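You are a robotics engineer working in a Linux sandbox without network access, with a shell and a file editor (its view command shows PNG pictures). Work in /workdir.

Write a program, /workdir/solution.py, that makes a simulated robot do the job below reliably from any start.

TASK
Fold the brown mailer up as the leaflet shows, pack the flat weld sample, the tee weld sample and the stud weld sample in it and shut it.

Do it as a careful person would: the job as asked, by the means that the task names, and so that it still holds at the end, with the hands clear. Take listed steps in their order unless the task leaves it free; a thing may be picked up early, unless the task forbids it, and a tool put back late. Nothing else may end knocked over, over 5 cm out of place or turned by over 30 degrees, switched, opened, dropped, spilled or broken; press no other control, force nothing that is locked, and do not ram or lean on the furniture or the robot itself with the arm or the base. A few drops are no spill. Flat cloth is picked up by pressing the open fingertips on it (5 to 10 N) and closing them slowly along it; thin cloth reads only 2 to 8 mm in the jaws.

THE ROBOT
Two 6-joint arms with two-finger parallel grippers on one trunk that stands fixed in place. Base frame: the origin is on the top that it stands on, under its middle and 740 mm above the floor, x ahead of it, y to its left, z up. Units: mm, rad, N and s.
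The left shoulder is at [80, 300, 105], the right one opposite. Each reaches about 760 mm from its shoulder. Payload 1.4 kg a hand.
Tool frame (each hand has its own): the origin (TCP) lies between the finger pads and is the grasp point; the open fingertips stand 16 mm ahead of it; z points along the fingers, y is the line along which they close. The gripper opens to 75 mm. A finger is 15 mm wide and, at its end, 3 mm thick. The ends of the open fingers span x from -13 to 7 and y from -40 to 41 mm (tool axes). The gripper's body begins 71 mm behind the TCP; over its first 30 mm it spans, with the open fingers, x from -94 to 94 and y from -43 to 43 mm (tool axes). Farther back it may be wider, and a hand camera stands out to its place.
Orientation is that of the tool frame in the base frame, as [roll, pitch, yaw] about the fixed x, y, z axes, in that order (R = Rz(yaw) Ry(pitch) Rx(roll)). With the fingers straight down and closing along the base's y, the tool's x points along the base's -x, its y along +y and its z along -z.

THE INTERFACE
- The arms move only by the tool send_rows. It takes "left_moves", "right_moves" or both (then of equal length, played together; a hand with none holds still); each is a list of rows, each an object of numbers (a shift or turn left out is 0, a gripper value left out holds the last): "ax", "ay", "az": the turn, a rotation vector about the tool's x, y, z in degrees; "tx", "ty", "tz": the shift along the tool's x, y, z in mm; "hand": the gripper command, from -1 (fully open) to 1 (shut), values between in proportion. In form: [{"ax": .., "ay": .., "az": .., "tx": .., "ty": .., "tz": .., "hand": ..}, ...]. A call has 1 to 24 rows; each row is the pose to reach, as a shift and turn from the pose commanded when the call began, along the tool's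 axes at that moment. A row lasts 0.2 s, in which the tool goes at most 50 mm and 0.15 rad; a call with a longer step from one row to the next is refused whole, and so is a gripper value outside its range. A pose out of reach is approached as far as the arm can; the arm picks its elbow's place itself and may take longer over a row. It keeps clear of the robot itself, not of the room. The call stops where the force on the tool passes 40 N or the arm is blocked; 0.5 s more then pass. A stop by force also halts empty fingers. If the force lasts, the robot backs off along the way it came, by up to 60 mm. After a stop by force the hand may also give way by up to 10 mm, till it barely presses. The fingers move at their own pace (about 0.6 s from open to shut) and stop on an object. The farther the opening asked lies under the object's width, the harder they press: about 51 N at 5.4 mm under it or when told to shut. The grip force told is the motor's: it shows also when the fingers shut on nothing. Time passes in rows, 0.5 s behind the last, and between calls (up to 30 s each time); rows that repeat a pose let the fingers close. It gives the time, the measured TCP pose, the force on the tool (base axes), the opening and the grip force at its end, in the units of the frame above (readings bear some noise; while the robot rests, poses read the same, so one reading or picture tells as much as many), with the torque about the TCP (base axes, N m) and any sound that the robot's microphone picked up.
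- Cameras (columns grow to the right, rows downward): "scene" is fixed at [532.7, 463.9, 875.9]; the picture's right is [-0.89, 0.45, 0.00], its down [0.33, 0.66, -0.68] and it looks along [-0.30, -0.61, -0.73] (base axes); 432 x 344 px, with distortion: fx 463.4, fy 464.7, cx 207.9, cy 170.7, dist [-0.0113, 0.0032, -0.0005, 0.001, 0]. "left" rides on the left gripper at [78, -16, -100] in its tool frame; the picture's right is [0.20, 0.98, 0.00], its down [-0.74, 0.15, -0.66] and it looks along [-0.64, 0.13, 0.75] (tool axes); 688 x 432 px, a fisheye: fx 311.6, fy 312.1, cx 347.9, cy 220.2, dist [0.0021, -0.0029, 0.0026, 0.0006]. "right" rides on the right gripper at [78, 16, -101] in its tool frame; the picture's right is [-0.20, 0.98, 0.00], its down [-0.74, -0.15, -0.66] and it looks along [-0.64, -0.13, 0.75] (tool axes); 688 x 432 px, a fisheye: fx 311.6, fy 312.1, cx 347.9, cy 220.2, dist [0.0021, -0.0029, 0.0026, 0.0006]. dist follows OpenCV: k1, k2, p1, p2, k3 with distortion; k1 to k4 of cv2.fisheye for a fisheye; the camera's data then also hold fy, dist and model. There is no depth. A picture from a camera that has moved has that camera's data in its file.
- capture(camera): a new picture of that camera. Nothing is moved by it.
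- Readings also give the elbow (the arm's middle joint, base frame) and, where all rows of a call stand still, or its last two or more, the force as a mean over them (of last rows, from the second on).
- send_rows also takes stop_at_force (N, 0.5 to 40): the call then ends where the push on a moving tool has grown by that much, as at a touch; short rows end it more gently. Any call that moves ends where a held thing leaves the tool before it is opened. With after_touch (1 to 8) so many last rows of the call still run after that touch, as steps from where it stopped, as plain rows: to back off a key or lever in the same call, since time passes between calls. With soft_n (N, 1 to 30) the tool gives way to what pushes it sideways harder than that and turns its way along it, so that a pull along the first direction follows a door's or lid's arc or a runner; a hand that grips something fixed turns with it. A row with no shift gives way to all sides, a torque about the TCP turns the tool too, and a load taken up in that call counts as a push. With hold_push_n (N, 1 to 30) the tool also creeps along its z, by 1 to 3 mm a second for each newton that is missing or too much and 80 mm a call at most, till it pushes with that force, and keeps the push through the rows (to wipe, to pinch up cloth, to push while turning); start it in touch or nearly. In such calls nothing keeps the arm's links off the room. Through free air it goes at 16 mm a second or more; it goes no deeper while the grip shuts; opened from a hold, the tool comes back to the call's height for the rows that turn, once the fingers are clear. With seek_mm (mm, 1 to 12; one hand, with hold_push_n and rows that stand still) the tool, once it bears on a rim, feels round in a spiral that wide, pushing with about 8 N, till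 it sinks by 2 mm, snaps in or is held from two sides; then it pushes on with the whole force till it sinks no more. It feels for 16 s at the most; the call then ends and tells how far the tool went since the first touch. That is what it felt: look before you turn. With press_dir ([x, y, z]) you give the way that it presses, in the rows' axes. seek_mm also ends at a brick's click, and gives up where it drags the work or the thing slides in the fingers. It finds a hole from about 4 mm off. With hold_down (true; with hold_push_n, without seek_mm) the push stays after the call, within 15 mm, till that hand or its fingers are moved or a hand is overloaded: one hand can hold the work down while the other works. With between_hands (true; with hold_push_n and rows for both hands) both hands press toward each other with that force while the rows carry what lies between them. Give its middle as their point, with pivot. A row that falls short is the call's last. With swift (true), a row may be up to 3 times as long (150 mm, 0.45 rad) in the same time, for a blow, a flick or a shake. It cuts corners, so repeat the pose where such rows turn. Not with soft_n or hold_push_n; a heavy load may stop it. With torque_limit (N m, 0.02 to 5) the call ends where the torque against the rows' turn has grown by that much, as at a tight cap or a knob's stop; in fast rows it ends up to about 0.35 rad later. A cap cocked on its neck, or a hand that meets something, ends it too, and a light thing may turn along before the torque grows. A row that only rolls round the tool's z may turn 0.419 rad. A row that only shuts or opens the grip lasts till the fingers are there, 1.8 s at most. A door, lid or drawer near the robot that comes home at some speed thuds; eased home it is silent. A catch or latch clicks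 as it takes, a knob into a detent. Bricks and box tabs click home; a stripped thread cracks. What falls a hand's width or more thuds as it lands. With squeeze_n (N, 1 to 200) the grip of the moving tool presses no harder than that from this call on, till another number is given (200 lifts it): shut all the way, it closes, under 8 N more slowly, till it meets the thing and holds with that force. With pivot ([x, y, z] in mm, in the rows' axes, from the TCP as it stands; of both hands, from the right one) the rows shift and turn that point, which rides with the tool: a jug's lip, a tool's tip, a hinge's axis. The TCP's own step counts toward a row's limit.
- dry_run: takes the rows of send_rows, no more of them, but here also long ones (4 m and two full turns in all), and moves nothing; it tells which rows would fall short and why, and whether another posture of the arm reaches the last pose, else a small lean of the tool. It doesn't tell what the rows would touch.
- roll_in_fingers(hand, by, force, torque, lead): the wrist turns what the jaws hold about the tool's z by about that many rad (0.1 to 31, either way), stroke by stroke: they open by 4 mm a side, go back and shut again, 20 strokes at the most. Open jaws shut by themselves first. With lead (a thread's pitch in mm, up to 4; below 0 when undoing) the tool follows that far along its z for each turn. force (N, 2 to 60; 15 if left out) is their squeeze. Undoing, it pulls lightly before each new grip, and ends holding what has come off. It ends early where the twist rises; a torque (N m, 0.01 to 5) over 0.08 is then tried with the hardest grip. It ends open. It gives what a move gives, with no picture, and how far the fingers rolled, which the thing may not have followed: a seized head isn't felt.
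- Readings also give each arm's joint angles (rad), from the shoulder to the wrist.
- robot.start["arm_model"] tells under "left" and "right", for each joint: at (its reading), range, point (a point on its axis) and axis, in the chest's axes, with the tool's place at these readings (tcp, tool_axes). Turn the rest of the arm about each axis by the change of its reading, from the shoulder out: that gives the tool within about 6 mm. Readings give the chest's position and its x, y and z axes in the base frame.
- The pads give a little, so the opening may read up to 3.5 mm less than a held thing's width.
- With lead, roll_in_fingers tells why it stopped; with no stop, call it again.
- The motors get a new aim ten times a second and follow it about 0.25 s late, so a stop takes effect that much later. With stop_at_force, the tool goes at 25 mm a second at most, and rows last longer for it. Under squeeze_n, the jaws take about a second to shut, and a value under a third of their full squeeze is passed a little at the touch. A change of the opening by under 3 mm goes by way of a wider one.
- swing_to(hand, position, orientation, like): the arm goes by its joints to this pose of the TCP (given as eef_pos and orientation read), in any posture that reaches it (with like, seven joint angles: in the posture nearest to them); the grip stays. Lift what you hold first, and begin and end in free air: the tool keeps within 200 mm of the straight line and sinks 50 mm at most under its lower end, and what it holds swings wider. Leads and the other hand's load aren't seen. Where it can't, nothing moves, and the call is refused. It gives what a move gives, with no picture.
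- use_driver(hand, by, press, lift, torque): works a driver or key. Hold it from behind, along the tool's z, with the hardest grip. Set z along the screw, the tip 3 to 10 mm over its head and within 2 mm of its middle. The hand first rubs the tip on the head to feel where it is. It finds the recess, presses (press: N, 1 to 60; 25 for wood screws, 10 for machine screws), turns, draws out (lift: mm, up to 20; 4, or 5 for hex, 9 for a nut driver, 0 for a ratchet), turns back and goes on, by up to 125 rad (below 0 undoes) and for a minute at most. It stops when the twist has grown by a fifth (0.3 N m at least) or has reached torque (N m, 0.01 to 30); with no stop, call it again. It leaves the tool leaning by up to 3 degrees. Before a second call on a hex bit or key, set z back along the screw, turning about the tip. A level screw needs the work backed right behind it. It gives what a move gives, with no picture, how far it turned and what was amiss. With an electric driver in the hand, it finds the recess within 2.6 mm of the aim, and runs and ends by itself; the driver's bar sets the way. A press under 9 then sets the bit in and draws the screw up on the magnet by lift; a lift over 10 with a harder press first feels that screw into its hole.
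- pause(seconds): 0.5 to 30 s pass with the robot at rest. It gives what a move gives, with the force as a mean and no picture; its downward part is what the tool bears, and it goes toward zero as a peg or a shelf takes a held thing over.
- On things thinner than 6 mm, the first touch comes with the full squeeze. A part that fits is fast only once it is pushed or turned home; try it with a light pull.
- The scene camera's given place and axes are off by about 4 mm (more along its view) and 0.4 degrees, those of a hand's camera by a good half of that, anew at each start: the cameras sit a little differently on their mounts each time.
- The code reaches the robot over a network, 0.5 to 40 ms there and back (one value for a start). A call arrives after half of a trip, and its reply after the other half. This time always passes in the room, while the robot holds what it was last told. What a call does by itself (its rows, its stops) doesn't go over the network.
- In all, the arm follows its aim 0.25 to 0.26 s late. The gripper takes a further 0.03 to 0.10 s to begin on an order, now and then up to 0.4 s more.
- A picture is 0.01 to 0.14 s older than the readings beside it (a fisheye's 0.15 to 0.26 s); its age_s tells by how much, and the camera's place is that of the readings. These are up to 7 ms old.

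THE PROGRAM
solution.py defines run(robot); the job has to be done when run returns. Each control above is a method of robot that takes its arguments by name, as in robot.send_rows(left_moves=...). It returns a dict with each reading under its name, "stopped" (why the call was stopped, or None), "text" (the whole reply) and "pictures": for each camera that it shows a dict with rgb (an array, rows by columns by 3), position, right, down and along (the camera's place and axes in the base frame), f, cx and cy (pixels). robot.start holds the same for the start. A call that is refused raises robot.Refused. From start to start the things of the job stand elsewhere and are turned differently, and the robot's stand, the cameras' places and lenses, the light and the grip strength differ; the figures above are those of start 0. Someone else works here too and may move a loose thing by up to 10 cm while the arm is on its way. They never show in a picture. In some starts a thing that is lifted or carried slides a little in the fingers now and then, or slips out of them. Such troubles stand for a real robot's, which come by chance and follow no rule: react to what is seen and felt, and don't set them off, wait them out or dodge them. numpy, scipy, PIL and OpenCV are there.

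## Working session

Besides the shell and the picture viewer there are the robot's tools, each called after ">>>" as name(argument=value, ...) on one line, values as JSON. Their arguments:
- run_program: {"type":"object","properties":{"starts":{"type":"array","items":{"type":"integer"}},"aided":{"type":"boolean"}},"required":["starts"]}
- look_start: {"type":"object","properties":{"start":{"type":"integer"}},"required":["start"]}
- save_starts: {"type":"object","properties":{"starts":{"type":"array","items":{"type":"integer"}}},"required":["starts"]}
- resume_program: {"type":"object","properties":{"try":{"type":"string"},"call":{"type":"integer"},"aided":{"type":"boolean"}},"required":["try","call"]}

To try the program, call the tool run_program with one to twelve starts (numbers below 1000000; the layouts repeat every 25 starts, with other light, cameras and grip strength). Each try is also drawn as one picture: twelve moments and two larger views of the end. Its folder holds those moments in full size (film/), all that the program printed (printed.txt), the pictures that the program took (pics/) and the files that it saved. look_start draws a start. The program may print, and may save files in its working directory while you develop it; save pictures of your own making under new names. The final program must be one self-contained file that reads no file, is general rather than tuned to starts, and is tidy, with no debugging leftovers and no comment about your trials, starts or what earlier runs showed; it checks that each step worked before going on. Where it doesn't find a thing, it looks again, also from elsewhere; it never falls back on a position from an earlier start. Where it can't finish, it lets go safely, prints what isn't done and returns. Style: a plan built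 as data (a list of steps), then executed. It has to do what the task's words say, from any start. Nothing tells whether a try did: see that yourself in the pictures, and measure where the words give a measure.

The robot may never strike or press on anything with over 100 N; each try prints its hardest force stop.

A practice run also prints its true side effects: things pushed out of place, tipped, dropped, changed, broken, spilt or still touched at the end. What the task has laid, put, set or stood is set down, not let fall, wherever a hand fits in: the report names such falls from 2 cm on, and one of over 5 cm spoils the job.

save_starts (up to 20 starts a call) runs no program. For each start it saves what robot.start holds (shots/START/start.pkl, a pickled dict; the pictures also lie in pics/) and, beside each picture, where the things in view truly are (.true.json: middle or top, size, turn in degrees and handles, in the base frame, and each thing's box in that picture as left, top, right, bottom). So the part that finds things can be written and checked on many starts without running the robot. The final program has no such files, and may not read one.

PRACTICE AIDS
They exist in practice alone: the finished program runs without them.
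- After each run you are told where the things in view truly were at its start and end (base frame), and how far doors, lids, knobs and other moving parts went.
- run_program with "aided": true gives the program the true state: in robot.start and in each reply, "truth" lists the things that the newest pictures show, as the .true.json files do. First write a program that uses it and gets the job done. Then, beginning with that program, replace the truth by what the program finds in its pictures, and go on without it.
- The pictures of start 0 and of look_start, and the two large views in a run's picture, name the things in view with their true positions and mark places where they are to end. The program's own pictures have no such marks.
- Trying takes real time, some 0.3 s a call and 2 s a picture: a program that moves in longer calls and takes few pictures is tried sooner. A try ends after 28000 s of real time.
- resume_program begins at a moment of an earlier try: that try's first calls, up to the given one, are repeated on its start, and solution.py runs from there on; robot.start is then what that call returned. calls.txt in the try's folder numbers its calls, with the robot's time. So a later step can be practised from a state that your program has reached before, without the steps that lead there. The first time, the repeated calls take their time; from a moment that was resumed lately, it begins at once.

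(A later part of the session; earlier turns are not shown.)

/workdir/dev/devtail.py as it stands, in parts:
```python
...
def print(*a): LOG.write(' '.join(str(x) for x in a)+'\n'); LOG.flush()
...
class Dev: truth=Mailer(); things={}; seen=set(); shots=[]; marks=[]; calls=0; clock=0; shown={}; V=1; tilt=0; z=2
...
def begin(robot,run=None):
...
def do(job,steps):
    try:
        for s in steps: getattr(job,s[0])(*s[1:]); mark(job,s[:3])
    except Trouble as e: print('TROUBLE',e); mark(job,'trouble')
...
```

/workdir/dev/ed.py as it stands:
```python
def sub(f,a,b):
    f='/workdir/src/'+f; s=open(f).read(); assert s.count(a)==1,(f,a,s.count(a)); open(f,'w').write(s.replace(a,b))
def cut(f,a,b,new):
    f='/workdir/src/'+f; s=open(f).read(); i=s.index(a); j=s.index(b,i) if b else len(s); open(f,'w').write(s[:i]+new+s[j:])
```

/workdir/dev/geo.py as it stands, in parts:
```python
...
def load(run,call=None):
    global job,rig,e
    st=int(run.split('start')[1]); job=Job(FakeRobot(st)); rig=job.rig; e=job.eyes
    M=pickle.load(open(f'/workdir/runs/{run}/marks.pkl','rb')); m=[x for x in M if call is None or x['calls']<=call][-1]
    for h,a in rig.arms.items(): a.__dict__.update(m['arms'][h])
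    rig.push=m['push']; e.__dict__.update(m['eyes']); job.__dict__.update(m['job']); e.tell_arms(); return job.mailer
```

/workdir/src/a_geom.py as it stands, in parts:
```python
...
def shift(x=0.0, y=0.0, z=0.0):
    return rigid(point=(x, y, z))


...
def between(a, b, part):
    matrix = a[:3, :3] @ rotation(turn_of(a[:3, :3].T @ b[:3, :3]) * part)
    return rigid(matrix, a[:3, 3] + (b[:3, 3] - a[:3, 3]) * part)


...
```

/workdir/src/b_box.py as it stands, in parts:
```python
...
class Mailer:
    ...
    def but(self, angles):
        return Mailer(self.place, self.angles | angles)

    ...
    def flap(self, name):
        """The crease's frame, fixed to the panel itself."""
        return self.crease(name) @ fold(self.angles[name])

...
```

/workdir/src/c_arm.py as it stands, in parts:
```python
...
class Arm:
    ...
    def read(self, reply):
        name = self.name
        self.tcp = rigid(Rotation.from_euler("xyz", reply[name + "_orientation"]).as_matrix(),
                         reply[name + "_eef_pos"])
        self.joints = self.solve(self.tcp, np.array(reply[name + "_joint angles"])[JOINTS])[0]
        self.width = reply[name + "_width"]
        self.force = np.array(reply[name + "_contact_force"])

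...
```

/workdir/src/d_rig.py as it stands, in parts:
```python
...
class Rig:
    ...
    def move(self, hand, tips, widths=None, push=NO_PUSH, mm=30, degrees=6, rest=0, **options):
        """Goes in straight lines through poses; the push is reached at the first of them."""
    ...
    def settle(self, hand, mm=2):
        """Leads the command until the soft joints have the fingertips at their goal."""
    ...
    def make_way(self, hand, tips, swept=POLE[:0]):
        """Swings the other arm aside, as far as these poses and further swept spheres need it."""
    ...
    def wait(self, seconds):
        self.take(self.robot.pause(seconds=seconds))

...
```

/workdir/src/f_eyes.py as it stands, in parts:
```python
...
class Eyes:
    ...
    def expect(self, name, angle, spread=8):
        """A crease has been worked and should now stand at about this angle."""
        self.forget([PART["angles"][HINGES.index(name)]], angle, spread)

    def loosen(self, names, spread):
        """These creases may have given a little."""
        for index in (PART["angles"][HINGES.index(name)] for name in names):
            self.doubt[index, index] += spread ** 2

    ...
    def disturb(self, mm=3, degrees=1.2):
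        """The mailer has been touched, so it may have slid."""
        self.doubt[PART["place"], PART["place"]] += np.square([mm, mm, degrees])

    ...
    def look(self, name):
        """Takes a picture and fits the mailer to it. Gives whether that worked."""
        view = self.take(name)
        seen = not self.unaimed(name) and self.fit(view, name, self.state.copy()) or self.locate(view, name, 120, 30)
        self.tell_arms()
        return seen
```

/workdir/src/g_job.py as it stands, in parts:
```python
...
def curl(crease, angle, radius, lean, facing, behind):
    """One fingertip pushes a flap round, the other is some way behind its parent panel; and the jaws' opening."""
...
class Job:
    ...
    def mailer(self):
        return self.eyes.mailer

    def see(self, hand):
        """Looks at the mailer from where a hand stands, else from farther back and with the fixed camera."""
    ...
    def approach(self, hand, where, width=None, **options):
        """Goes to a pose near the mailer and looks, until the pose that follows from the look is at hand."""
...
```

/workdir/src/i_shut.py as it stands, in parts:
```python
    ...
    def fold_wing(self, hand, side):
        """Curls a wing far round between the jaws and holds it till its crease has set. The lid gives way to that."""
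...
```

```bash
cd /workdir; cat src/h_pack.py src/i_shut.py dev/devtail.py; cat /tmp/e1.py; cat dev/mk2 dev/s dev/mont dev/ed.py dev/geo2.py dev/ol.py
```

```text
    def carry(self, hand, name, flip, goal, look):
        """Grips a sample from above and sets it down with the fingertips at a pose, which a look may correct."""
        rig, arm, (across, weight, along) = self.rig, self.rig.arms[hand], SAMPLES[name]

        def grasp():
            return self.eyes.samples[name] @ pose((along, 0, 4), -UP, np.array([1.0, 0, 0])) @ flip

        rig.make_way(hand, [grasp(), goal()])
        rig.travel(hand, shift(z=70) @ grasp(), across + 34)
        self.eyes.look(hand)
        rig.move(hand, [shift(z=28) @ grasp()], rest=1)
        rig.settle(hand)
        rig.move(hand, [grasp()], mm=12, rest=1)
        if abs(rig.grip(hand, 0) - across + 1) > 3.5:
            raise Trouble("the %s hand has missed the %s sample" % (hand, name))
        arm.load = np.array([(x, 0, 11, 16) for x in (-36, -12, 12, 36)], float)
        rig.move(hand, [shift(z=20) @ grasp()], push=weight * UP, mm=10)
        rig.travel(hand, goal() @ shift(z=-look), over=100, push=weight * UP)
        self.see(hand)
        rig.settle(hand)
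        rig.move(hand, [goal() @ shift(z=-10)], push=weight * UP, mm=14, rest=1)
        rig.settle(hand)
        rig.move(hand, [goal()], mm=3, rest=2)
        arm.load = POLE[:0]
        rig.grip(hand, across + 8)
        rig.move(hand, [goal() @ shift(z=-25), goal() @ shift(z=-look)], mm=14)

    def pack(self, name, x, y, roll):
        """Lays a sample in the mailer."""
        rig, along = self.rig, SAMPLES[name][2]
        grasp = self.eyes.samples[name] @ pose((along, 0, 4), -UP, np.array([1.0, 0, 0]))
        hand, _, flip = rig.choose({0: [grasp, shift(z=40) @ grasp]})
        side = rig.arms[hand].side
        x = x * side + along * side * flip[0, 0]

        def goal():
            return (self.mailer.frame @ shift(x, y - 15, CARD) @ turn((1, 0, 0), roll)
                    @ pose((0, 15, 4), -UP, np.array([side, 0.0, 0])))

        self.carry(hand, name, flip, goal, 85)
        self.see(hand)

    def fold_tuck(self, hand, side):
        """Grips the upright tuck flap from the side and rolls it over till its crease has set."""
        rig, sign = self.rig, -int(side + "1")

        def hold(angle=None):
            mailer = self.mailer.but({} if angle is None else {"tuck": angle, "lid": -angle / 11})
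            return mailer.flap("tuck") @ pose((36, 54 * sign, 0), (-sind(12), -sign * cosd(12), 0), np.array([-1.0, 0, 0]))

        self.take_hold(hand, hold, 50, "tuck flap")
        rig.move(hand, [hold(angle) for angle in np.linspace(0, 140, 8)[1:]], degrees=7.7)
        rig.wait(14)
        rig.move(hand, [hold(angle) for angle in np.linspace(140, 84, 4)[1:]], degrees=7.7, rest=1)
        rig.grip(hand, 30)
        rig.move(hand, [hold(84) @ shift(z=-70)])
        self.eyes.expect("tuck", 80)
        self.eyes.loosen(["lid"], 5)
        self.eyes.disturb(4, 2)
        self.see(hand)

    def fold_wing(self, hand, side):
        """Curls a wing far round between the jaws and holds it till its crease has set. The lid gives way to that."""
        rig, name, sign = self.rig, "wing" + side, int(side + "1")

        def at(angle, given=1):
            given *= np.interp(angle, (45, 90), (1, 0.35))
            crease = between(self.mailer.crease(name), self.mailer.but({"back": 91, "lid": 5}).crease(name), given)
            return curl(crease @ shift(y=-13 * sign), angle, np.interp(angle, (50, 90), (38, 33)), -38 * sign, -1,
                        np.interp(angle, (120, 147), (22, 0)))

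        rig.make_way(hand, [at(angle)[0] for angle in (0, 90, 146)])
        self.approach(hand, lambda: at(-16, 0)[0] @ shift(z=-50), at(0)[1], over=130)
        rig.move(hand, [at(-16, 0)[0] @ shift(z=-36)], rest=1)
        rig.settle(hand)
        rig.move(hand, [at(-16, 0)[0]], mm=15)
        for angles in ((0, 10, 20), (32, 44, 56), (68, 80, 90, 100)):
            push = 3.5 * self.mailer.but({name: angles[-1]}).flap(name)[:3, 2]
            rig.move(hand, *zip(*map(at, angles)), push=push, mm=10, rest=1)
        rig.move(hand, *zip(*map(at, (112, 124, 136, 147))), mm=10, rest=1)
        rig.wait(14)
        rig.move(hand, *zip(*map(at, (130, 110, 90, 70))), mm=12)
        rig.move(hand, [at(70)[0] @ shift(z=-60)])
        self.eyes.expect(name, 60, 20)
        self.eyes.loosen(["lid", "back"], 4.1)
        self.eyes.disturb(4, 2)
        self.see(hand)

    def shut(self, hand, side):
        """Curls the tuck flap over, brings the lid down with it between the jaws and presses the lid home."""
        rig, sign = self.rig, int(side + "1")

        def ways():
            crease = self.mailer.crease("tuck") @ shift(y=-20 * sign)
            return [curl(crease, angle, 33, 30 * sign, 1, np.interp(angle, (95, 112), (15, 0))) for angle in np.linspace(66, 112, 5)]

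        rig.make_way(hand, [tip for tip, _ in ways()[::4]])
        self.approach(hand, lambda: ways()[0][0] @ shift(z=-40), ways()[0][1], over=200)
        rig.settle(hand)
        rig.move(hand, *zip(*ways()), mm=12, rest=1)
        down = [lower_lid(self.mailer, sign, lid, reach) for lid, reach in np.linspace((6, 33), (67, 20), 9)]
        for part in (down[:3], down[3:6], down[6:]):
            rig.move(hand, *zip(*part), mm=10, rest=1)
        tip, width = down[-1]
        lid = self.mailer.but({"back": 90, "lid": 67}).flap("lid")
        finger = apply(inverse(lid), tip[:3, 3] + width / 2 * self.mailer.frame[:3, 1])
        home = [rigid(tip[:3, :3], apply(lid @ fold(angle - 67), finger) - 35 * self.mailer.frame[:3, 1])
                for angle in (69, 76, 83, 90)]
        rig.move(hand, home, 70, mm=6, rest=1)
        rig.move(hand, home[-1:], push=-12 * UP, rest=1)
        rig.wait(15)
        rig.rise(hand, 130)
        for name in ("lid", "tuck", "wing+", "wing-"):
            self.eyes.expect(name, 90, 4)
        self.eyes.loosen(["back"], 4)
        self.eyes.disturb(4, 2)
        self.see(hand)

# ================= DEV =================
import pickle, os
np.set_printoptions(suppress=True, precision=1, linewidth=200)
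LOG=open('log.txt','w')
def print(*a): LOG.write(' '.join(str(x) for x in a)+'\n'); LOG.flush()
NAMES={'front wall':'front','back wall':'back','lid':'lid','tuck flap':'tuck'}
for _s,_n in(('+','right'),('-','left')): NAMES.update({f'{_n} lid wing':'wing'+_s,f'{_n} back ear':'back ear'+_s,f'{_n} front ear':'front ear'+_s,f'{_n} outer wall':'outer'+_s,f'{_n} wall top':'top'+_s,f'{_n} inner wall':'inner'+_s})
CAL={3:dict(right=[0.37,-0.35,1.4,-0.36,0.23,0.03],left=[-1.03,1.58,-1.44,4.2,3.87,0.97])}
class Dev: truth=Mailer(); things={}; seen=set(); shots=[]; marks=[]; calls=0; clock=0; shown={}; V=1; tilt=0; z=2
def note_truth(r):
    if 'truth' not in r: return
    Dev.seen=set()
    place,angles=Dev.truth.place,Dev.truth.angles
    for t in r['truth']:
        n=t['name'].replace('brown mailer ',''); Dev.things[n]=t
        if n in NAMES: angles[NAMES[n]]=t['now']; Dev.seen.add(NAMES[n])
        if n=='brown mailer': place=np.array([*t['centre'][:2],t['yaw']],float); Dev.tilt=t['tilt']; Dev.z=t['centre'][2]; Dev.seen.add('floor')
    Dev.truth=Mailer(place,angles)
def changes():
    out=[]; p=Dev.truth.place; o=Dev.shown.get('p')
    if o is None or np.hypot(*(p-o)[:2])>1.5 or abs(p[2]-o[2])>1.5: Dev.shown['p']=p.copy(); out.append('M%d,%d,%d'%tuple(p))
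    if Dev.tilt>1 or Dev.z>3: out.append(f't{Dev.tilt}z{Dev.z:.0f}')
    for n,a in Dev.truth.angles.items():
        if abs(a-Dev.shown.get(n,0))>1.9: Dev.shown[n]=a; out.append(f"{n.replace('front ear','fe').replace('back ear','be')}={a:.0f}")
    for n in('flat','tee','stud'):
        t=Dev.things.get(n+' weld sample')
        if t:
            c=np.array(t['centre']); k=apply(inverse(Dev.truth.frame),c); inside=max(abs(k[0])-80,abs(k[1])-52)<0; c=k if inside else c
            if np.linalg.norm(c-Dev.shown.setdefault(n,c))>3: Dev.shown[n]=c; out.append('%s%s%s/%d/t%d'%(n,'@' if inside else ':',I(c),wrap(t['yaw']-inside*p[2]),t['tilt']))
    return ' '.join(out)
def I(v): return ','.join('%d'%round(x) for x in v)
_take=Rig.take
def take(s,r):
    Dev.reply=r; Dev.calls+=1; Dev.clock=r['clock']; note_truth(r); n=len(s.sounds); _take(s,r)
    odd=[(k,v) for k,v in r.items() if not k.startswith(('left_','right_','chest','clock','text','stopped','truth','pictures','stops so')) and 'allow a turn' not in k]
    if odd: print('  ',odd)
    return r
Rig.take=take
_send=Rig.send
def send(s,hand,frames,width=None,**o):
    a=s.arms[hand]; g=a.goal; stop=_send(s,hand,frames,width,**o); M=inverse(Dev.truth.frame); c=changes()
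    gap=clearance(s.arms['left'].spheres(),s.arms['right'].spheres())
    if Dev.V>1 or c or stop or gap<10: print(Dev.calls,hand[0],I(apply(M,g[:3,3])),'e',I(M[:3,:3]@(a.tip()[:3,3]-g[:3,3])),'F',I(M[:3,:3]@a.force),'w%.1f'%a.width,c,'GAP%d'%gap if gap<10 else '',('STOP '+stop[:90]) if stop else '')
    return stop
Rig.send=send
_wait=Rig.wait
def wait(s,t): _wait(s,t); c=changes(); c and print(Dev.calls,'wait',c)
Rig.wait=wait
def mark(job,label):
    rig=job.rig; label and print('==',Dev.calls,label,'t=%.0f'%Dev.clock)
    Dev.marks.append(dict(calls=Dev.calls,clock=Dev.clock,label=label,arms={h:dict(a.__dict__) for h,a in rig.arms.items()},push=dict(rig.push),eyes={k:v for k,v in job.eyes.__dict__.items() if k!='rig'},job={k:v for k,v in job.__dict__.items() if k not in('rig','eyes')},truth=(Dev.truth.place.copy(),dict(Dev.truth.angles)),things=dict(Dev.things)))
    Dev.marks[-1]=pickle.loads(pickle.dumps(Dev.marks[-1])); pickle.dump(Dev.marks,open('marks.pkl','wb'))
def begin(robot,run=None):
    import glob
    if run: robot.start.setdefault('arm_model',pickle.load(open('/workdir/shots/%d/start.pkl'%(int(run.split('start')[1])%25),'rb'))['arm_model'])
    note_truth(robot.start); job=Dev.job=Job(robot)
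    if run:
        m=[m for m in pickle.load(open(f'/workdir/runs/{run}/marks.pkl','rb')) if m['clock']<robot.start['clock']+.3][-1]
        for h,a in job.rig.arms.items(): a.__dict__.update(m['arms'][h])
        job.rig.push=m['push']; job.eyes.__dict__.update(m['eyes']); job.__dict__.update(m['job']); Dev.calls=m['calls']; Dev.truth=Mailer(*m['truth']); Dev.things=m['things']; note_truth(robot.start); Dev.clock=m['clock']; changes(); job.rig.mailer=job.mailer
    return job
def do(job,steps):
    try:
        for s in steps: getattr(job,s[0])(*s[1:]); mark(job,s[:3])
    except Trouble as e: print('TROUBLE',e); mark(job,'trouble')
def _samples(s):
    out={}
    for n in('flat','tee','stud'):
        t=Dev.things.get(n+' weld sample')
        if t: out[n]=shift(z=max(0,t['foot_top_z'][0]))@planar(*t['centre'][:2],t['yaw']+(90 if n=='tee' else 0))
    return out
if not hasattr(Eyes,'find_sample'): Eyes.samples=property(_samples)
def etake(s,cam):
    rig=s.rig; rig.wait(0.5); s.age(cam); r=rig.robot.capture(camera=cam); Dev.calls+=1; note_truth(r); v=View(r['pictures'][cam],rig.spheres())
    Dev.shots.append(dict(call=Dev.calls,cam=cam,pic={k:v for k,v in r['pictures'][cam].items() if k!='rgb'},q={h:a.joints.copy() for h,a in rig.arms.items()},w={h:a.width for h,a in rig.arms.items()},truth=(Dev.truth.place.copy(),dict(Dev.truth.angles)),seen=set(Dev.seen),things=dict(Dev.things),prior=(s.state.copy(),s.doubt.copy())))
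    pickle.dump(Dev.shots,open('shots.pkl','wb')); return v
Eyes.take=etake
_look=Eyes.look
def look(s,cam,*a,**k):
    ok=_look(s,cam,*a,**k); m=s.mailer; T=Dev.truth; Dev.shots[-1]['post']=(s.state.copy(),ok)
    bad=' '.join('%s:%.0f/%.0f'%(n,m.angles[n],T.angles[n]) for n in HINGES if n in Dev.seen and abs(m.angles[n]-T.angles[n])>2.5)
    d=m.place-T.place; d[2]=wrap(d[2])
    print(Dev.calls,'look',cam[0],'' if ok else 'FAILED','%d/%d'%tuple(np.sum(list(s.support.values()) or [(0,0)],0)),'d',I(d),bad,changes()); mark(Dev.job,None); return ok
Eyes.look=look

def which(robot): 
    S=[pickle.load(open('/workdir/shots/%d/start.pkl'%n,'rb')) for n in range(25)]
    return min(range(25),key=lambda n:sum(np.abs(np.subtract(S[n][k],robot.start[k])).sum() for k in('left_eef_pos','right_eef_pos')))

def replay(job,step,n=1):
    """the first n calls of a step were already made in the resumed try"""
    rig=job.rig; real=rig.robot; left=[n]
    class Stub:
        def send_rows(s,**k):
            if not left[0]: raise StopIteration
            left[0]-=1; return real.start
    rig.robot=Stub()
    try: getattr(job,step[0])(*step[1:])
    except StopIteration: pass
    rig.robot=real
    for a in rig.arms.values(): a.goal=a.tip(a.solve(a.commanded,a.joints)[0]); print('# sync',np.round(apart(a.commanded,a.tcp),1))

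import time
_route=Rig.route
def route(s,hand,last,over,width):
    t=time.process_time(); w=_route(s,hand,last,over,width); t=time.process_time()-t
    o=np.vstack([POLE,s.arms[other(hand)].spheres()]); m=min(s.margin(hand,q,width,o) for q in w)
    if t>1.5 or m<8: print('# route',hand[0],len(w),'rows margin %d, %.1fs'%(m,t))
    return w
Rig.route=route
def run(robot):
    job=begin(robot,'053_start15'); Dev.V=2
    do(job,[('fold_wing','right','+')])
    if job.mailer.angles['wing+']>72: do(job,[('unpin','left'),('drag',(240,0,290)),('shut','right','+')])
#!/bin/bash
# mk2 [cheat] < experiment : solution.py = src + dev tail + experiment
cd /workdir; cat src/[a-y]_*.py dev/devtail.py $([ -n "$1" ] && echo dev/cheat.py) - > solution.py; python3 -m py_compile solution.py
#!/bin/bash
# s [pattern-from] : summary of the newest runs, and the tail of each log
n=$(ls /workdir/runs | tail -1 | cut -c1-3)
for d in /workdir/runs/${n}_*; do echo "--- $(basename $d)"; if [ -n "$1" ]; then tail -$1 $d/log.txt | sed 's/  */ /g' | cut -c1-150; else grep -E "^==|TROUB|STOP|FAILED|GAP" $d/log.txt | sed 's/  */ /g'| cut -c1-120; fi; tail -6 $d/printed.txt; done
#!/usr/bin/env python3
# mont cols scale files... -> /tmp/m.png
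import sys,cv2,numpy as np,os
c=int(sys.argv[1]); s=float(sys.argv[2]); ims=[]
for f in sys.argv[3:]:
    im=cv2.imread(f); im=cv2.resize(im,None,fx=s,fy=s,interpolation=cv2.INTER_AREA if s<1 else cv2.INTER_CUBIC)
    cv2.putText(im,os.path.basename(f)[:-4],(3,14),0,0.5,(0,255,255),1); ims.append(im)
H=max(i.shape[0] for i in ims); W=max(i.shape[1] for i in ims); r=-(-len(ims)//c)
out=np.zeros((H*r,W*c,3),np.uint8)
for k,i in enumerate(ims): out[k//c*H:k//c*H+i.shape[0],k%c*W:k%c*W+i.shape[1]]=i
cv2.imwrite('/tmp/m.png',out)
def sub(f,a,b):
    f='/workdir/src/'+f; s=open(f).read(); assert s.count(a)==1,(f,a,s.count(a)); open(f,'w').write(s.replace(a,b))
def cut(f,a,b,new):
    f='/workdir/src/'+f; s=open(f).read(); i=s.index(a); j=s.index(b,i) if b else len(s); open(f,'w').write(s[:i]+new+s[j:])
exec(open('/workdir/dev/geo.py').read())
import itertools
base={'front':88,'front ear+':90,'front ear-':90,'back ear+':88,'back ear-':88,'inner+':40,'inner-':40}
def worker(side,pitch=27):
    sg=int(side+'1'); at=-10*sg; m=job.mailer; name='inner'+side
    flip=turn(UP,180*(side=='+'))@turn(ALONG,-pitch)
    crease=m.but({name:0}).crease(name)@shift(y=at)
    out=[(crease@pose((32,0,16),-UP,ALONG)@flip,52),(crease@pose((0,0,36),-UP,ALONG)@flip,3)]
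    grip=clasp(np.eye(4),at,0,36)@flip
    out+=[(job.side_at(side,a,90-0.92*a)@grip,3) for a in (50,86)]
    floor=m.crease('outer'+side)
    def over(outer,inner,tilt,width):
        finger=apply(job.side_at(side,outer,inner),(34,-6*sg,-CARD/2)); frame=floor@fold(-tilt)
        return pose(finger+frame[:3,0]*width/2,-frame[:3,2],-m.frame[:3,1])@turn(ALONG,-pitch),width
    out+=[over(48,40,45,52),over(89,90,45,54),over(90,140,20,33),over(90,180,0,10)]
    return out
# offline helpers
import glob,pickle,json,time,sys
exec(''.join(open(f).read() for f in sorted(glob.glob('/workdir/src/[a-y]_*.py'))))
np.set_printoptions(suppress=True,precision=1,linewidth=200)
class FakeRobot:
    def __init__(s,start): s.start=pickle.load(open(f'/workdir/shots/{start%25}/start.pkl','rb'))
def truth0(start):
    T={}
    for f in glob.glob(f'/workdir/shots/{start}/pics/*.true.json'):
        t=json.load(open(f)); t=t if isinstance(t,list) else t['things']
        T.update({x['name']:x for x in t})
    return T
def draw(eyes,view,name):
    im=np.ascontiguousarray(view.rgb[...,::-1].astype(np.uint8)); e=eyes.edges(view,name)
    if len(e.at):
        o,s=eyes.matches(view,e,1.5*e.noise+.6)
        for a,f,c in zip(e.at,s.max(1)>0,e.cut): cv2.circle(im,tuple(int(v) for v in np.round(a*8)),7,((0,255,0) if c else (255,200,0)) if f else (0,0,255),-1,cv2.LINE_AA,3)
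    return im
def grid(ims,c,s=1):
    ims=[cv2.resize(i,None,fx=s,fy=s,interpolation=cv2.INTER_AREA) for i in ims]; H=max(i.shape[0] for i in ims); W=max(i.shape[1] for i in ims); out=np.zeros((H*-(-len(ims)//c),W*c,3),np.uint8)
    for k,i in enumerate(ims): out[k//c*H:k//c*H+i.shape[0],k%c*W:k%c*W+i.shape[1]]=i
    cv2.imwrite('/tmp/m.png',out)
def loadrun(run):
    d=glob.glob(f'/workdir/runs/{run}*')[0]; S=pickle.load(open(d+'/shots.pkl','rb'))
    F=sorted([f for f in glob.glob(d+'/pics/*.png') if '/000_' not in f],key=lambda f:int(f.split('/')[-1].split('_')[0]))[-len(S):]
    for s,f in zip(S,F): s['pic']['rgb']=cv2.imread(f)[...,::-1].copy()
    return int(d.split('start')[-1]),S
def setarms(rig,s):
    for h,a in rig.arms.items(): a.joints=s['q'][h]; a.width=s['w'][h]; a.tcp=a.chain(a.joints)[0]
```

View /workdir/runs/055_start15/film.png

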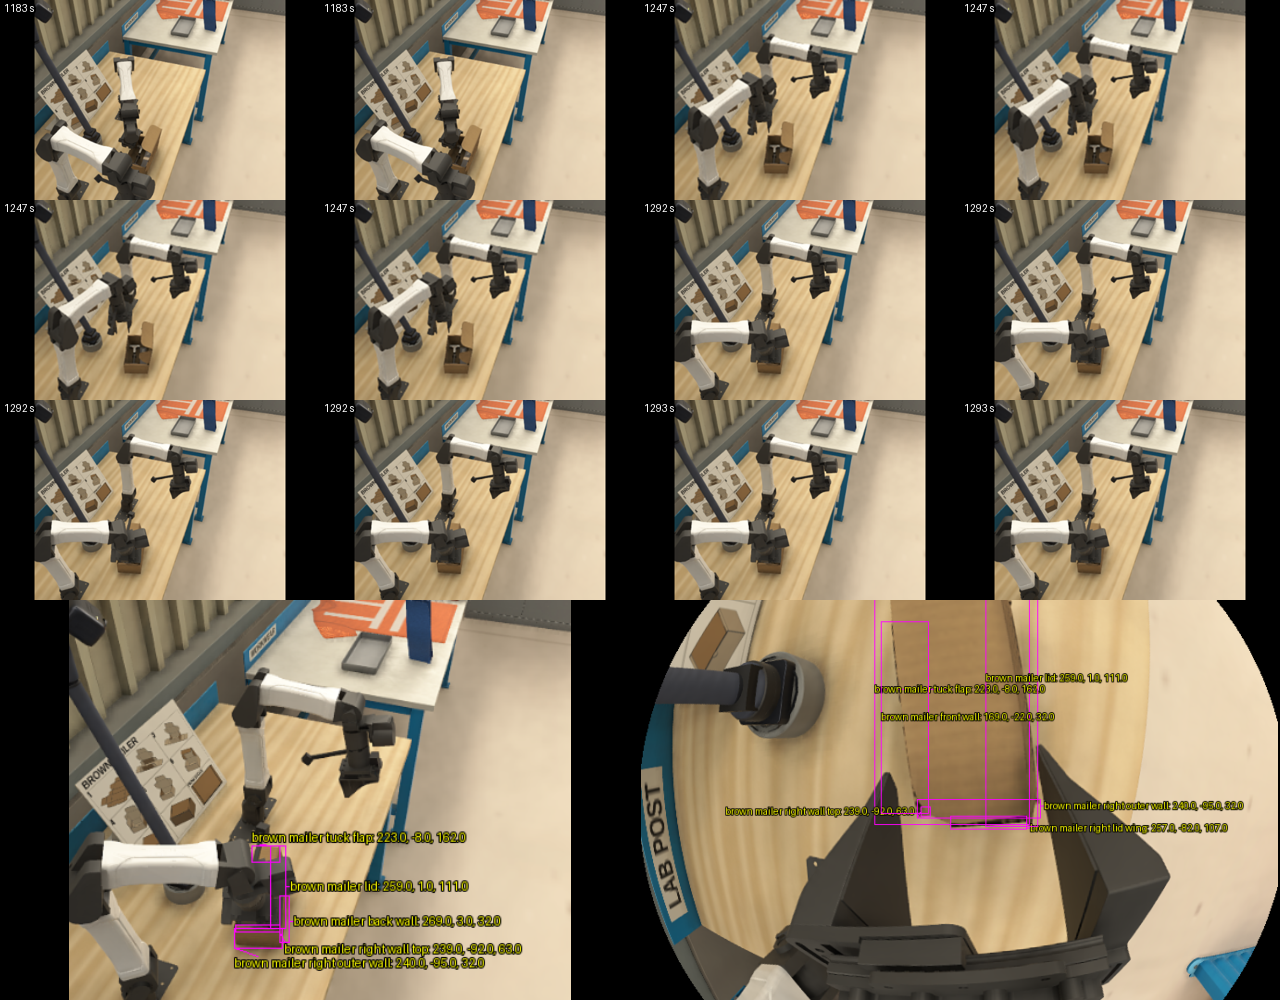

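```bash
cd /workdir; tail -42 runs/055_start15/log.txt | sed 's/  */ /g' | cut -c1-170; cat runs/055_start15/printed.txt | tail -30; ls runs/055_start15/pics; python3 - <<'E'
import pickle
m=pickle.load(open('/workdir/runs/055_start15/marks.pkl','rb'))
for k in m: print(k['calls'],k['label'])
for n,t in m[-1]['things'].items():
    if 'sample' in n or n in('lid','tuck flap','left lid wing','right lid wing','left inner wall','left wall top','left outer wall'): print(n,t)
E
```

```text
703 wait wing+=142
704 r 94,49,107 e 0,4,0 F -1,5,0 w56.1 lid=-1 wing+=83 
705 r 141,49,144 e -1,6,0 F -2,-4,-1 w56.1 
707 look r 105/114 d -1,-1,0 front:87/90 
== 707 ('fold_wing', 'right', '+') t=1218
708 l -55,-51,44 e -1,-1,0 F -4,-3,-5 w2.6 
709 l -55,-51,44 e -3,-1,2 F -5,-2,-2 w29.4 
710 l -55,-51,99 e 1,1,1 F 1,-1,-1 w29.4 
== 710 ('unpin', 'left') t=1221
711 l -55,-51,130 e -1,2,3 F -4,-4,-3 w29.4 
712 l -327,64,140 e -4,-5,5 F -1,2,2 w29.4 
# route r 28 rows margin 6, 0.6s
714 r 26,-53,90 e 3,-4,2 F 4,-2,-3 w60.1 
716 look r 204/225 d 0,1,-1 front:85/90 
717 r 24,-56,40 e 1,-1,3 F 1,1,3 w42.2 
718 r 24,-55,40 e 0,1,2 F 6,-3,0 w3.0 
719 r 24,-51,40 e 1,-1,2 F 6,-6,-1 w3.0 
720 r 24,-51,40 e 1,-1,2 F 2,-3,1 w2.6 
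721 r 24,-54,40 e -1,1,2 F -5,3,5 w2.6 M245,-2,-73 
722 r 25,-53,40 e 0,1,1 F 3,-3,-2 w49.8 
723 r 25,-53,90 e -3,3,-3 F -1,1,-1 w49.8 
== 723 ('drag', (240, 0, 290)) t=1245
724 r 25,-53,200 e -2,-1,-2 F 0,1,-3 w49.8 
726 r 36,80,212 e 1,1,-1 F 0,-5,-2 w44.9 
728 look r 160/169 d -1,1,0 
729 r 36,80,213 e 0,1,-1 F 1,-4,-2 w44.9 
730 r 19,59,154 e -1,-4,2 F 1,6,5 w34.0 lid=2 tuck=110 
731 r 19,8,138 e -3,1,6 F 1,5,6 w31.7 back=91 lid=17 
732 r 20,-10,114 e -8,8,12 F 1,6,8 w35.3 M242,-2,-74 lid=26 tuck=120 top-=85 inner-=94 
733 r 20,-14,84 e -11,14,17 F 0,2,8 w52.5 tuck=127 top-=91 inner-=89 
734 r 20,-15,66 e -10,15,18 F 7,-1,17 w70.6 M230,-6,-74 tuck=118 
735 r 20,-15,66 e -8,13,13 F 5,-1,21 w71.0 tuck=121 
737 r 20,-15,74 e -9,16,12 F 2,0,4 w70.6 tuck=118 
739 r 20,-3,130 e -4,8,0 F -1,0,-2 w69.6 M219,-9,-76 lid=12 tuck=75 
739 r 20,-3,130 e -4,8,0 F -1,0,-2 w69.6 
741 look r FAILED 29/173 d 24,8,3 back:82/91 lid:90/12 tuck:90/75 wing+:90/83 wing-:90/84 top-:81/90 inner-:99/89 
742 r 42,-2,169 e 1,4,-3 F 0,0,-4 w69.6 
744 look r FAILED 31/180 d 24,8,3 back:82/91 lid:90/10 tuck:90/74 wing+:90/83 wing-:90/84 top-:81/90 inner-:99/89 
746 look s 43/44 d 2,1,-1 back:82/91 lid:90/10 tuck:90/74 wing+:90/83 wing-:90/84 top-:81/90 inner-:99/89 
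748 look r FAILED 41/223 d 2,1,-1 back:82/91 lid:90/10 tuck:90/74 wing+:90/83 wing-:90/84 top-:81/90 inner-:99/89 
TROUBLE the mailer isn't where it was
== 748 trouble t=1293
764_right.json
764_right.png
776_right.json
776_right.png
785_right.json
785_right.png
798_right.json
798_right.png
811_right.json
811_right.png
814_right.json
814_right.png
816_scene.json
816_scene.png
818_right.json
818_right.png
695 None
707 None
707 ('fold_wing', 'right', '+')
710 ('unpin', 'left')
716 None
723 ('drag', (240, 0, 290))
728 None
741 None
744 None
746 None
748 None
748 trouble
flat weld sample {'name': 'flat weld sample', 'centre': [246.0, -5.0, 12.0], 'size': [100.0, 30.0, 18.0], 'yaw': -72.0, 'tilt': 0, 'foot_top_z': [3.0, 21.0]}
tee weld sample {'name': 'tee weld sample', 'centre': [194.0, 24.0, 12.0], 'size': [50.0, 44.0, 18.0], 'yaw': -164.0, 'tilt': 0, 'foot_top_z': [3.0, 21.0]}
stud weld sample {'name': 'stud weld sample', 'centre': [212.0, -40.0, 13.0], 'size': [58.0, 38.0, 21.0], 'yaw': 104.0, 'tilt': 0, 'foot_top_z': [3.0, 24.0]}
left outer wall {'name': 'brown mailer left outer wall', 'centre': [198.0, 77.0, 32.0], 'moves': 'turns', 'axis': [0.97, 0.24, 0.0], 'pivot': [198.0, 77.0, 1.0], 'now': 89.5, 'shut_open': [90.0, 0.0]}
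left wall top {'name': 'brown mailer left wall top', 'centre': [199.0, 74.0, 62.0], 'moves': 'turns', 'axis': [0.97, 0.24, 0.0], 'pivot': [198.0, 77.0, 62.0], 'now': 90.5, 'shut_open': [90.0, 0.0]}
right lid wing {'name': 'brown mailer right lid wing', 'centre': [257.0, -82.0, 107.0], 'handles': [[235.0, -90.0, 113.0]], 'moves': 'turns', 'axis': [0.19, 0.05, -0.98], 'pivot': [277.0, -74.0, 110.0], 'now': 83.3, 'shut_open': [90.0, 0.0]}
lid {'name': 'brown mailer lid', 'centre': [259.0, 1.0, 111.0], 'moves': 'turns', 'axis': [0.24, -0.97, 0.0], 'pivot': [268.0, 3.0, 62.0], 'now': 10.5, 'shut_open': [90.0, 0.0]}
left lid wing {'name': 'brown mailer left lid wing', 'centre': [218.0, 72.0, 107.0], 'handles': [[195.0, 69.0, 113.0]], 'moves': 'turns', 'axis': [-0.19, -0.05, 0.98], 'pivot': [240.0, 75.0, 110.0], 'now': 83.8, 'shut_open': [90.0, 0.0]}
left inner wall {'name': 'brown mailer left inner wall', 'centre': [200.0, 70.0, 33.0], 'handles': [[200.0, 69.0, 10.0]], 'moves': 'turns', 'axis': [0.97, 0.24, 0.0], 'pivot': [199.0, 70.0, 62.0], 'now': 88.8, 'shut_open': [90.0, 0.0]}
tuck flap {'name': 'brown mailer tuck flap', 'centre': [223.0, -8.0, 162.0], 'handles': [[204.0, -13.0, 163.0]], 'moves': 'turns', 'axis': [0.24, -0.97, 0.0], 'pivot': [249.0, -2.0, 160.0], 'now': 74.5, 'shut_open': [90.0, 0.0]}
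```

```bash
cd /workdir; python3 - <<'E'
exec(open('dev/ed.py').read())
cut('i_shut.py','    def fold_wing','    def shut','''    def fold_wing(self, hand, side):
        """Curls a wing far round between the jaws and holds it till its crease has set. The lid gives way to that."""
        rig, name, sign = self.rig, "wing" + side, int(side + "1")
        first = min(self.mailer.angles[name], 80) - 16

        def at(angle, given=1):
            given *= np.interp(angle, (45, 90), (1, 0.35))
            crease = between(self.mailer.crease(name), self.mailer.but({"back": 91, "lid": 5}).crease(name), given)
            return curl(crease @ shift(y=-13 * sign), angle, np.interp(angle, (50, 90), (38, 33)), -38 * sign, -1,
                        np.interp(angle, (120, 147), (22, 0)))

        rig.make_way(hand, [at(angle)[0] for angle in (0, 90, 146)])
        self.approach(hand, lambda: at(first, 0)[0] @ shift(z=-50), at(first)[1], over=130)
        rig.move(hand, [at(first, 0)[0] @ shift(z=-36)], rest=1)
        rig.settle(hand)
        rig.move(hand, [at(first, 0)[0]], mm=15)
        for angles in ((0, 10, 20), (32, 44, 56), (68, 80, 90, 100)):
            if angles[0] > first:
                push = 3.5 * self.mailer.but({name: angles[-1]}).flap(name)[:3, 2]
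                rig.move(hand, *zip(*map(at, angles)), push=push, mm=10, rest=1)
        rig.move(hand, *zip(*map(at, (112, 124, 136, 147, 154, 160))), mm=10, rest=1)
        rig.wait(14)
        rig.move(hand, *zip(*map(at, (130, 110, 90, 70))), mm=12)
        rig.move(hand, [at(70)[0] @ shift(z=-60)])
        self.eyes.expect(name, 70, 20)
        self.eyes.loosen(["lid", "back"], 4.1)
        self.eyes.disturb(4, 2)
        self.see(hand)

''')
sub('i_shut.py','''        for name in ("lid", "tuck", "wing+", "wing-"):
            self.eyes.expect(name, 90, 4)
''','''        self.eyes.expect("lid", 70, 22)
        self.eyes.expect("tuck", 92, 8)
''')
E
cat > /tmp/e1.py <<'E'
def run(robot):
    job=begin(robot,'055_start15'); Dev.V=2
    do(job,[('fold_wing','right','+'),('fold_wing','left','-'),('drag',(240,0,290))])
    if min(Dev.truth.angles['wing+'],Dev.truth.angles['wing-'])>86: do(job,[('shut','right','+')])
    job.rig.wait(20); job.eyes.look('scene')
E
dev/mk2 < /tmp/e1.py; dev/fake2 15 055_start15 710 | tail -30
```

```text
720 ('fold_wing', 'right', '+') t=1248 pics=2 {'gap': 95, 'pole': 139, 'table': 77, 'short': 0}
728 ('fold_wing', 'left', '-') t=1274 pics=4 {'gap': 190, 'pole': 211, 'table': 77, 'short': 0}
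# route r 28 rows margin 6, 0.6s
738 ('drag', (240, 0, 290)) t=1292 pics=5 {'gap': 147, 'pole': 93, 'table': 72, 'short': 0}
```

>>> resume_program(try="055_start15", call=710, aided=true)

```text
start 15: the program ran to its end; ended at 1332 s after 44 calls; force stops 0; side effects: none; picture: runs/056_start15/film.png
truly, at the start (base frame, mm): brown mailer middle [292.0, 229.0, 2.0], turned 105.0 degrees; flat weld sample middle [313.0, 585.0, 9.0], turned 17.0 degrees; brown mailer inside top [288.0, 228.0, 3.0], turned 105.0 degrees; tee weld sample middle [203.0, 625.0, 9.0], turned -74.0 degrees; stud weld sample middle [-4.0, 506.0, 11.0], turned -16.0 degrees; brown mailer front wall middle [371.0, 251.0, 2.0], turned to 0.0 degrees (shut 90.0, open 0.0); brown mailer right front ear middle [342.0, 354.0, 2.0], turned to -0.0 degrees (shut 90.0, open 0.0); brown mailer right outer wall middle [261.0, 344.0, 2.0], turned to -0.0 degrees (shut 90.0, open 0.0); brown mailer left front ear middle [398.0, 147.0, 2.0], turned to -0.0 degrees (shut 90.0, open 0.0); brown mailer right wall top middle [252.0, 377.0, 2.0], turned to -0.0 degrees (shut 90.0, open 0.0); brown mailer right inner wall middle [243.0, 408.0, 2.0], turned to -0.0 degrees (shut 90.0, open 0.0); brown mailer left outer wall middle [324.0, 114.0, 2.0], turned to -0.0 degrees (shut 90.0, open 0.0); brown mailer back wall middle [213.0, 207.0, 2.0], turned to -0.0 degrees (shut 90.0, open 0.0); brown mailer right back ear middle [186.0, 312.0, 2.0], turned to 0.0 degrees (shut 90.0, open 0.0); brown mailer left wall top middle [333.0, 82.0, 2.0], turned to -0.0 degrees (shut 90.0, open 0.0); brown mailer left back ear middle [243.0, 104.0, 2.0], turned to 0.0 degrees (shut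 90.0, open 0.0)
truly, at the end (base frame, mm): brown mailer middle [244.0, -4.0, 1.0], turned -73.0 degrees; flat weld sample middle [272.0, 3.0, 12.0], turned -71.0 degrees; brown mailer inside top [248.0, -3.0, 3.0], turned -73.0 degrees; tee weld sample middle [219.0, 32.0, 12.0], turned -162.0 degrees; stud weld sample middle [239.0, -32.0, 13.0], turned 106.0 degrees; brown mailer front wall middle [195.0, -19.0, 32.0], turned to 89.1 degrees (shut 90.0, open 0.0); brown mailer right wall top middle [270.0, -85.0, 63.0], turned to 82.6 degrees (shut 90.0, open 0.0); brown mailer right front ear middle [242.0, -94.0, 31.0], turned to 89.4 degrees (shut 90.0, open 0.0); brown mailer right inner wall middle [269.0, -82.0, 34.0], turned to 96.6 degrees (shut 90.0, open 0.0); brown mailer right outer wall middle [271.0, -89.0, 32.0], turned to 89.6 degrees (shut 90.0, open 0.0); brown mailer right lid wing middle [311.0, -66.0, 115.0], turned to 85.9 degrees (shut 90.0, open 0.0); brown mailer lid middle [308.0, 16.0, 111.0], turned to -0.9 degrees (shut 90.0, open 0.0); brown mailer tuck flap middle [292.0, 11.0, 171.0], turned to 74.7 degrees (shut 90.0, open 0.0); brown mailer left wall top middle [219.0, 77.0, 63.0], turned to 80.8 degrees (shut 90.0, open 0.0); brown mailer right back ear middle [301.0, -75.0, 33.0], turned to 89.7 degrees (shut 90.0, open 0.0); brown mailer back wall middle [297.0, 13.0, 32.0], turned to 82.3 degrees (shut 90.0, open 0.0)
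truly, parts that move: brown mailer front wall turns from 90 (shut) to 0 (open) degrees: 0 at the start, 0 to 90.1 on the way, 89.1 at the end; brown mailer right front ear turns from 90 (shut) to 0 (open) degrees: -0 at the start, -0 to 89.4 on the way, 89.4 at the end; brown mailer right outer wall turns from 90 (shut) to 0 (open) degrees: -0 at the start, -0 to 89.6 on the way, 89.6 at the end; brown mailer left front ear turns from 90 (shut) to 0 (open) degrees: -0 at the start, -0 to 89.5 on the way, 89.5 at the end; brown mailer right wall top turns from 90 (shut) to 0 (open) degrees: -0 at the start, -0 to 83.1 on the way, 82.6 at the end; brown mailer right inner wall turns from 90 (shut) to 0 (open) degrees: -0 at the start, -0 to 96.6 on the way, 96.6 at the end; brown mailer left outer wall turns from 90 (shut) to 0 (open) degrees: -0 at the start, -0 to 89.6 on the way, 89.6 at the end; brown mailer back wall turns from 90 (shut) to 0 (open) degrees: -0 at the start, -0 to 82.4 on the way, 82.3 at the end
```

```bash
cd /workdir; dev/s 50 | cut -c1-150
```

```text
--- 056_start15
711 l -55,-51,130 e -1,2,2 F -5,-2,-3 w29.4 
712 l -327,64,140 e -4,-4,5 F 0,0,3 w29.4 
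713 r 138,69,138 e 0,1,1 F -1,-4,-1 w54.1 
715 look r 165/182 d -2,1,0 tuck:78/75 
716 r 125,65,129 e 2,-1,1 F 2,6,-1 w54.1 
717 r 125,65,129 e 0,-1,0 F 0,0,-1 w54.1 
718 r 97,62,107 e 0,-3,-1 F 3,6,-1 w54.1 
719 r 75,53,107 e -2,0,2 F 1,-5,-1 w58.1 wing+=98 
720 r 63,61,107 e -1,-2,2 F 3,-5,0 w15.8 M257,12,-91 wing+=142 
722 r 108,58,107 e -2,3,0 F 0,5,0 w55.8 wing+=86 
723 r 155,58,144 e -1,7,-3 F -2,-4,0 w55.8 
725 look r 152/166 d -1,-2,0 tuck:78/75 
== 725 ('fold_wing', 'right', '+') t=1254
726 l -136,67,138 e -8,-5,2 F 0,0,2 w54.5 
728 look l 168/202 d -2,-1,1 tuck:77/75 
729 l -126,64,129 e -6,-3,3 F -4,5,-1 w54.5 
730 l -126,64,129 e -2,-1,0 F -3,4,2 w54.5 
731 l -126,64,129 e 0,-1,0 F -2,2,0 w54.5 
732 l -97,62,107 e 1,-4,0 F -2,5,-1 w54.5 
733 l -76,53,107 e 3,-1,6 F -3,1,1 w57.8 wing-=101 
734 l -61,63,107 e 1,-4,3 F -2,-6,-1 w13.9 M249,-1,-88 wing-=152 tee@-42,-13,12/-90/t0 stud@25,-13,13/178/t0 
735 wait wing-=148
736 l -105,61,107 e 1,2,2 F 0,4,0 w56.4 wing-=88 
737 l -152,63,144 e 0,8,-1 F 2,-4,0 w56.4 
739 look l 168/177 d 0,2,-1 
== 739 ('fold_wing', 'left', '-') t=1286
740 l -322,91,140 e -1,-1,4 F 0,-1,-3 w56.4 
# route r 29 rows margin 7, 0.8s
742 r 23,-52,90 e 4,-4,2 F 3,-2,-2 w59.7 
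744 look r 204/215 d 1,1,-1 
745 r 23,-53,40 e 1,-3,3 F 1,-1,3 w41.9 
746 r 24,-53,40 e 0,0,0 F 3,-1,0 w3.0 
747 r 24,-51,40 e 1,-1,0 F 5,-2,0 w3.0 
748 r 24,-51,40 e 1,-1,1 F 6,-4,0 w2.6 
749 r 23,-53,40 e 1,0,1 F -5,3,0 w2.6 M244,-4,-73 
750 r 23,-53,40 e 0,1,1 F -1,0,-1 w50.5 
751 r 23,-53,90 e -2,3,-1 F -1,0,-2 w50.5 
== 751 ('drag', (240, 0, 290)) t=1311
754 look s 120/138 d -2,1,1 
```

```bash
cd /workdir; cat > /tmp/e1.py <<'E'
def run(robot):
    job=begin(robot,'056_start15'); Dev.V=2
    do(job,[('shut','right','+')])
    job.rig.wait(20); job.eyes.look('scene')
E
dev/mk2 < /tmp/e1.py; dev/fake2 15 056_start15 751 | tail -3
```

```text
763 ('shut', 'right', '+') t=1346 pics=2 {'gap': 168, 'pole': 88, 'table': 61, 'short': 0}
```

>>> resume_program(try="056_start15", call=751, aided=true)

```text
start 15: the program ran to its end; ended at 1383 s after 26 calls; force stops 0; side effects: none; picture: runs/057_start15/film.png
truly, at the start (base frame, mm): brown mailer middle [292.0, 229.0, 2.0], turned 105.0 degrees; flat weld sample middle [313.0, 585.0, 9.0], turned 17.0 degrees; brown mailer inside top [288.0, 228.0, 3.0], turned 105.0 degrees; tee weld sample middle [203.0, 625.0, 9.0], turned -74.0 degrees; stud weld sample middle [-4.0, 506.0, 11.0], turned -16.0 degrees; brown mailer front wall middle [371.0, 251.0, 2.0], turned to 0.0 degrees (shut 90.0, open 0.0); brown mailer right front ear middle [342.0, 354.0, 2.0], turned to -0.0 degrees (shut 90.0, open 0.0); brown mailer right outer wall middle [261.0, 344.0, 2.0], turned to -0.0 degrees (shut 90.0, open 0.0); brown mailer left front ear middle [398.0, 147.0, 2.0], turned to -0.0 degrees (shut 90.0, open 0.0); brown mailer right wall top middle [252.0, 377.0, 2.0], turned to -0.0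 degrees (shut 90.0, open 0.0); brown mailer right inner wall middle [243.0, 408.0, 2.0], turned to -0.0 degrees (shut 90.0, open 0.0); brown mailer left outer wall middle [324.0, 114.0, 2.0], turned to -0.0 degrees (shut 90.0, open 0.0); brown mailer back wall middle [213.0, 207.0, 2.0], turned to -0.0 degrees (shut 90.0, open 0.0); brown mailer right back ear middle [186.0, 312.0, 2.0], turned to 0.0 degrees (shut 90.0, open 0.0); brown mailer left wall top middle [333.0, 82.0, 2.0], turned to -0.0 degrees (shut 90.0, open 0.0); brown mailer left back ear middle [243.0, 104.0, 2.0], turned to 0.0 degrees (shut 90.0, open 0.0)
truly, at the end (base frame, mm): brown mailer middle [244.0, -4.0, 1.0], turned -73.0 degrees; flat weld sample middle [272.0, 3.0, 12.0], turned -71.0 degrees; tee weld sample middle [219.0, 32.0, 12.0], turned -162.0 degrees; stud weld sample middle [239.0, -32.0, 13.0], turned 106.0 degrees; brown mailer tuck flap middle [194.0, -20.0, 109.0], turned to 67.0 degrees (shut 90.0, open 0.0); brown mailer lid middle [254.0, -1.0, 92.0], turned to 52.0 degrees (shut 90.0, open 0.0); brown mailer right lid wing middle [264.0, -79.0, 75.0], turned to 88.1 degrees (shut 90.0, open 0.0); brown mailer right wall top middle [270.0, -85.0, 63.0], turned to 82.2 degrees (shut 90.0, open 0.0); brown mailer right inner wall middle [268.0, -82.0, 34.0], turned to 97.0 degrees (shut 90.0, open 0.0); brown mailer right outer wall middle [271.0, -89.0, 32.0], turned to 89.6 degrees (shut 90.0, open 0.0); brown mailer front wall middle [195.0, -19.0, 32.0], turned to 89.5 degrees (shut 90.0, open 0.0); brown mailer left lid wing middle [218.0, 69.0, 75.0], turned to 88.1 degrees (shut 90.0, open 0.0); brown mailer back wall middle [293.0, 11.0, 32.0], turned to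 91.2 degrees (shut 90.0, open 0.0); brown mailer left wall top middle [219.0, 77.0, 63.0], turned to 80.6 degrees (shut 90.0, open 0.0); brown mailer left inner wall middle [220.0, 74.0, 34.0], turned to 98.6 degrees (shut 90.0, open 0.0); brown mailer left outer wall middle [218.0, 80.0, 32.0], turned to 89.6 degrees (shut 90.0, open 0.0)
truly, parts that move: brown mailer front wall turns from 90 (shut) to 0 (open) degrees: 0 at the start, 0 to 90.1 on the way, 89.5 at the end; brown mailer right front ear turns from 90 (shut) to 0 (open) degrees: -0 at the start, -0 to -0 on the way, -0 at the end; brown mailer right outer wall turns from 90 (shut) to 0 (open) degrees: -0 at the start, -0 to 89.6 on the way, 89.6 at the end; brown mailer left front ear turns from 90 (shut) to 0 (open) degrees: -0 at the start, -0 to -0 on the way, -0 at the end; brown mailer right wall top turns from 90 (shut) to 0 (open) degrees: -0 at the start, -0 to 82.7 on the way, 82.2 at the end; brown mailer right inner wall turns from 90 (shut) to 0 (open) degrees: -0 at the start, -0 to 97 on the way, 97 at the end; brown mailer left outer wall turns from 90 (shut) to 0 (open) degrees: -0 at the start, -0 to 89.6 on the way, 89.6 at the end; brown mailer back wall turns from 90 (shut) to 0 (open) degrees: -0 at the start, -0 to 91.3 on the way, 91.2 at the end
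```

```bash
cd /workdir; dev/s 50 | cut -c1-150
```

```text
--- 057_start15
752 r 23,-53,200 e 0,1,-1 F 1,0,-3 w50.5 
754 r 35,80,212 e 2,0,0 F -1,0,2 w45.5 
756 look r 141/146 d -1,0,0 
757 r 19,60,154 e -1,-5,2 F 1,7,4 w34.0 lid=2 tuck=108 
758 r 19,8,138 e -3,2,6 F 1,5,6 w32.7 back=91 lid=16 
759 r 20,-12,114 e -3,0,7 F 2,1,4 w32.7 lid=39 
760 r 20,-16,84 e -5,1,9 F 1,-1,6 w52.8 lid=55 tuck=110 wing+=88 
761 r 20,-30,66 e -6,5,8 F 1,0,7 w70.0 lid=75 tuck=75 
762 r 20,-30,66 e -3,3,1 F -1,2,10 w70.0 lid=83 tuck=60 
763 wait tuck=58
764 r 20,-30,74 e -2,4,1 F -2,1,-2 w70.0 lid=77 tuck=61 
765 r 20,-30,130 e -1,6,1 F 0,0,-2 w70.0 lid=52 tuck=67 
767 look r FAILED 35/171 d -1,0,0 back:82/91 lid:70/52 tuck:92/67 
768 r 42,-30,169 e 1,3,-1 F -1,-1,-3 w70.0 
770 look r FAILED 70/211 d -1,0,0 back:82/91 lid:70/52 tuck:92/67 
772 look s 83/93 d 0,1,0 lid:74/52 tuck:92/67 
774 look r 105/134 d 1,1,0 
== 774 ('shut', 'right', '+') t=1360
777 look s 88/95 d 1,1,0 
```

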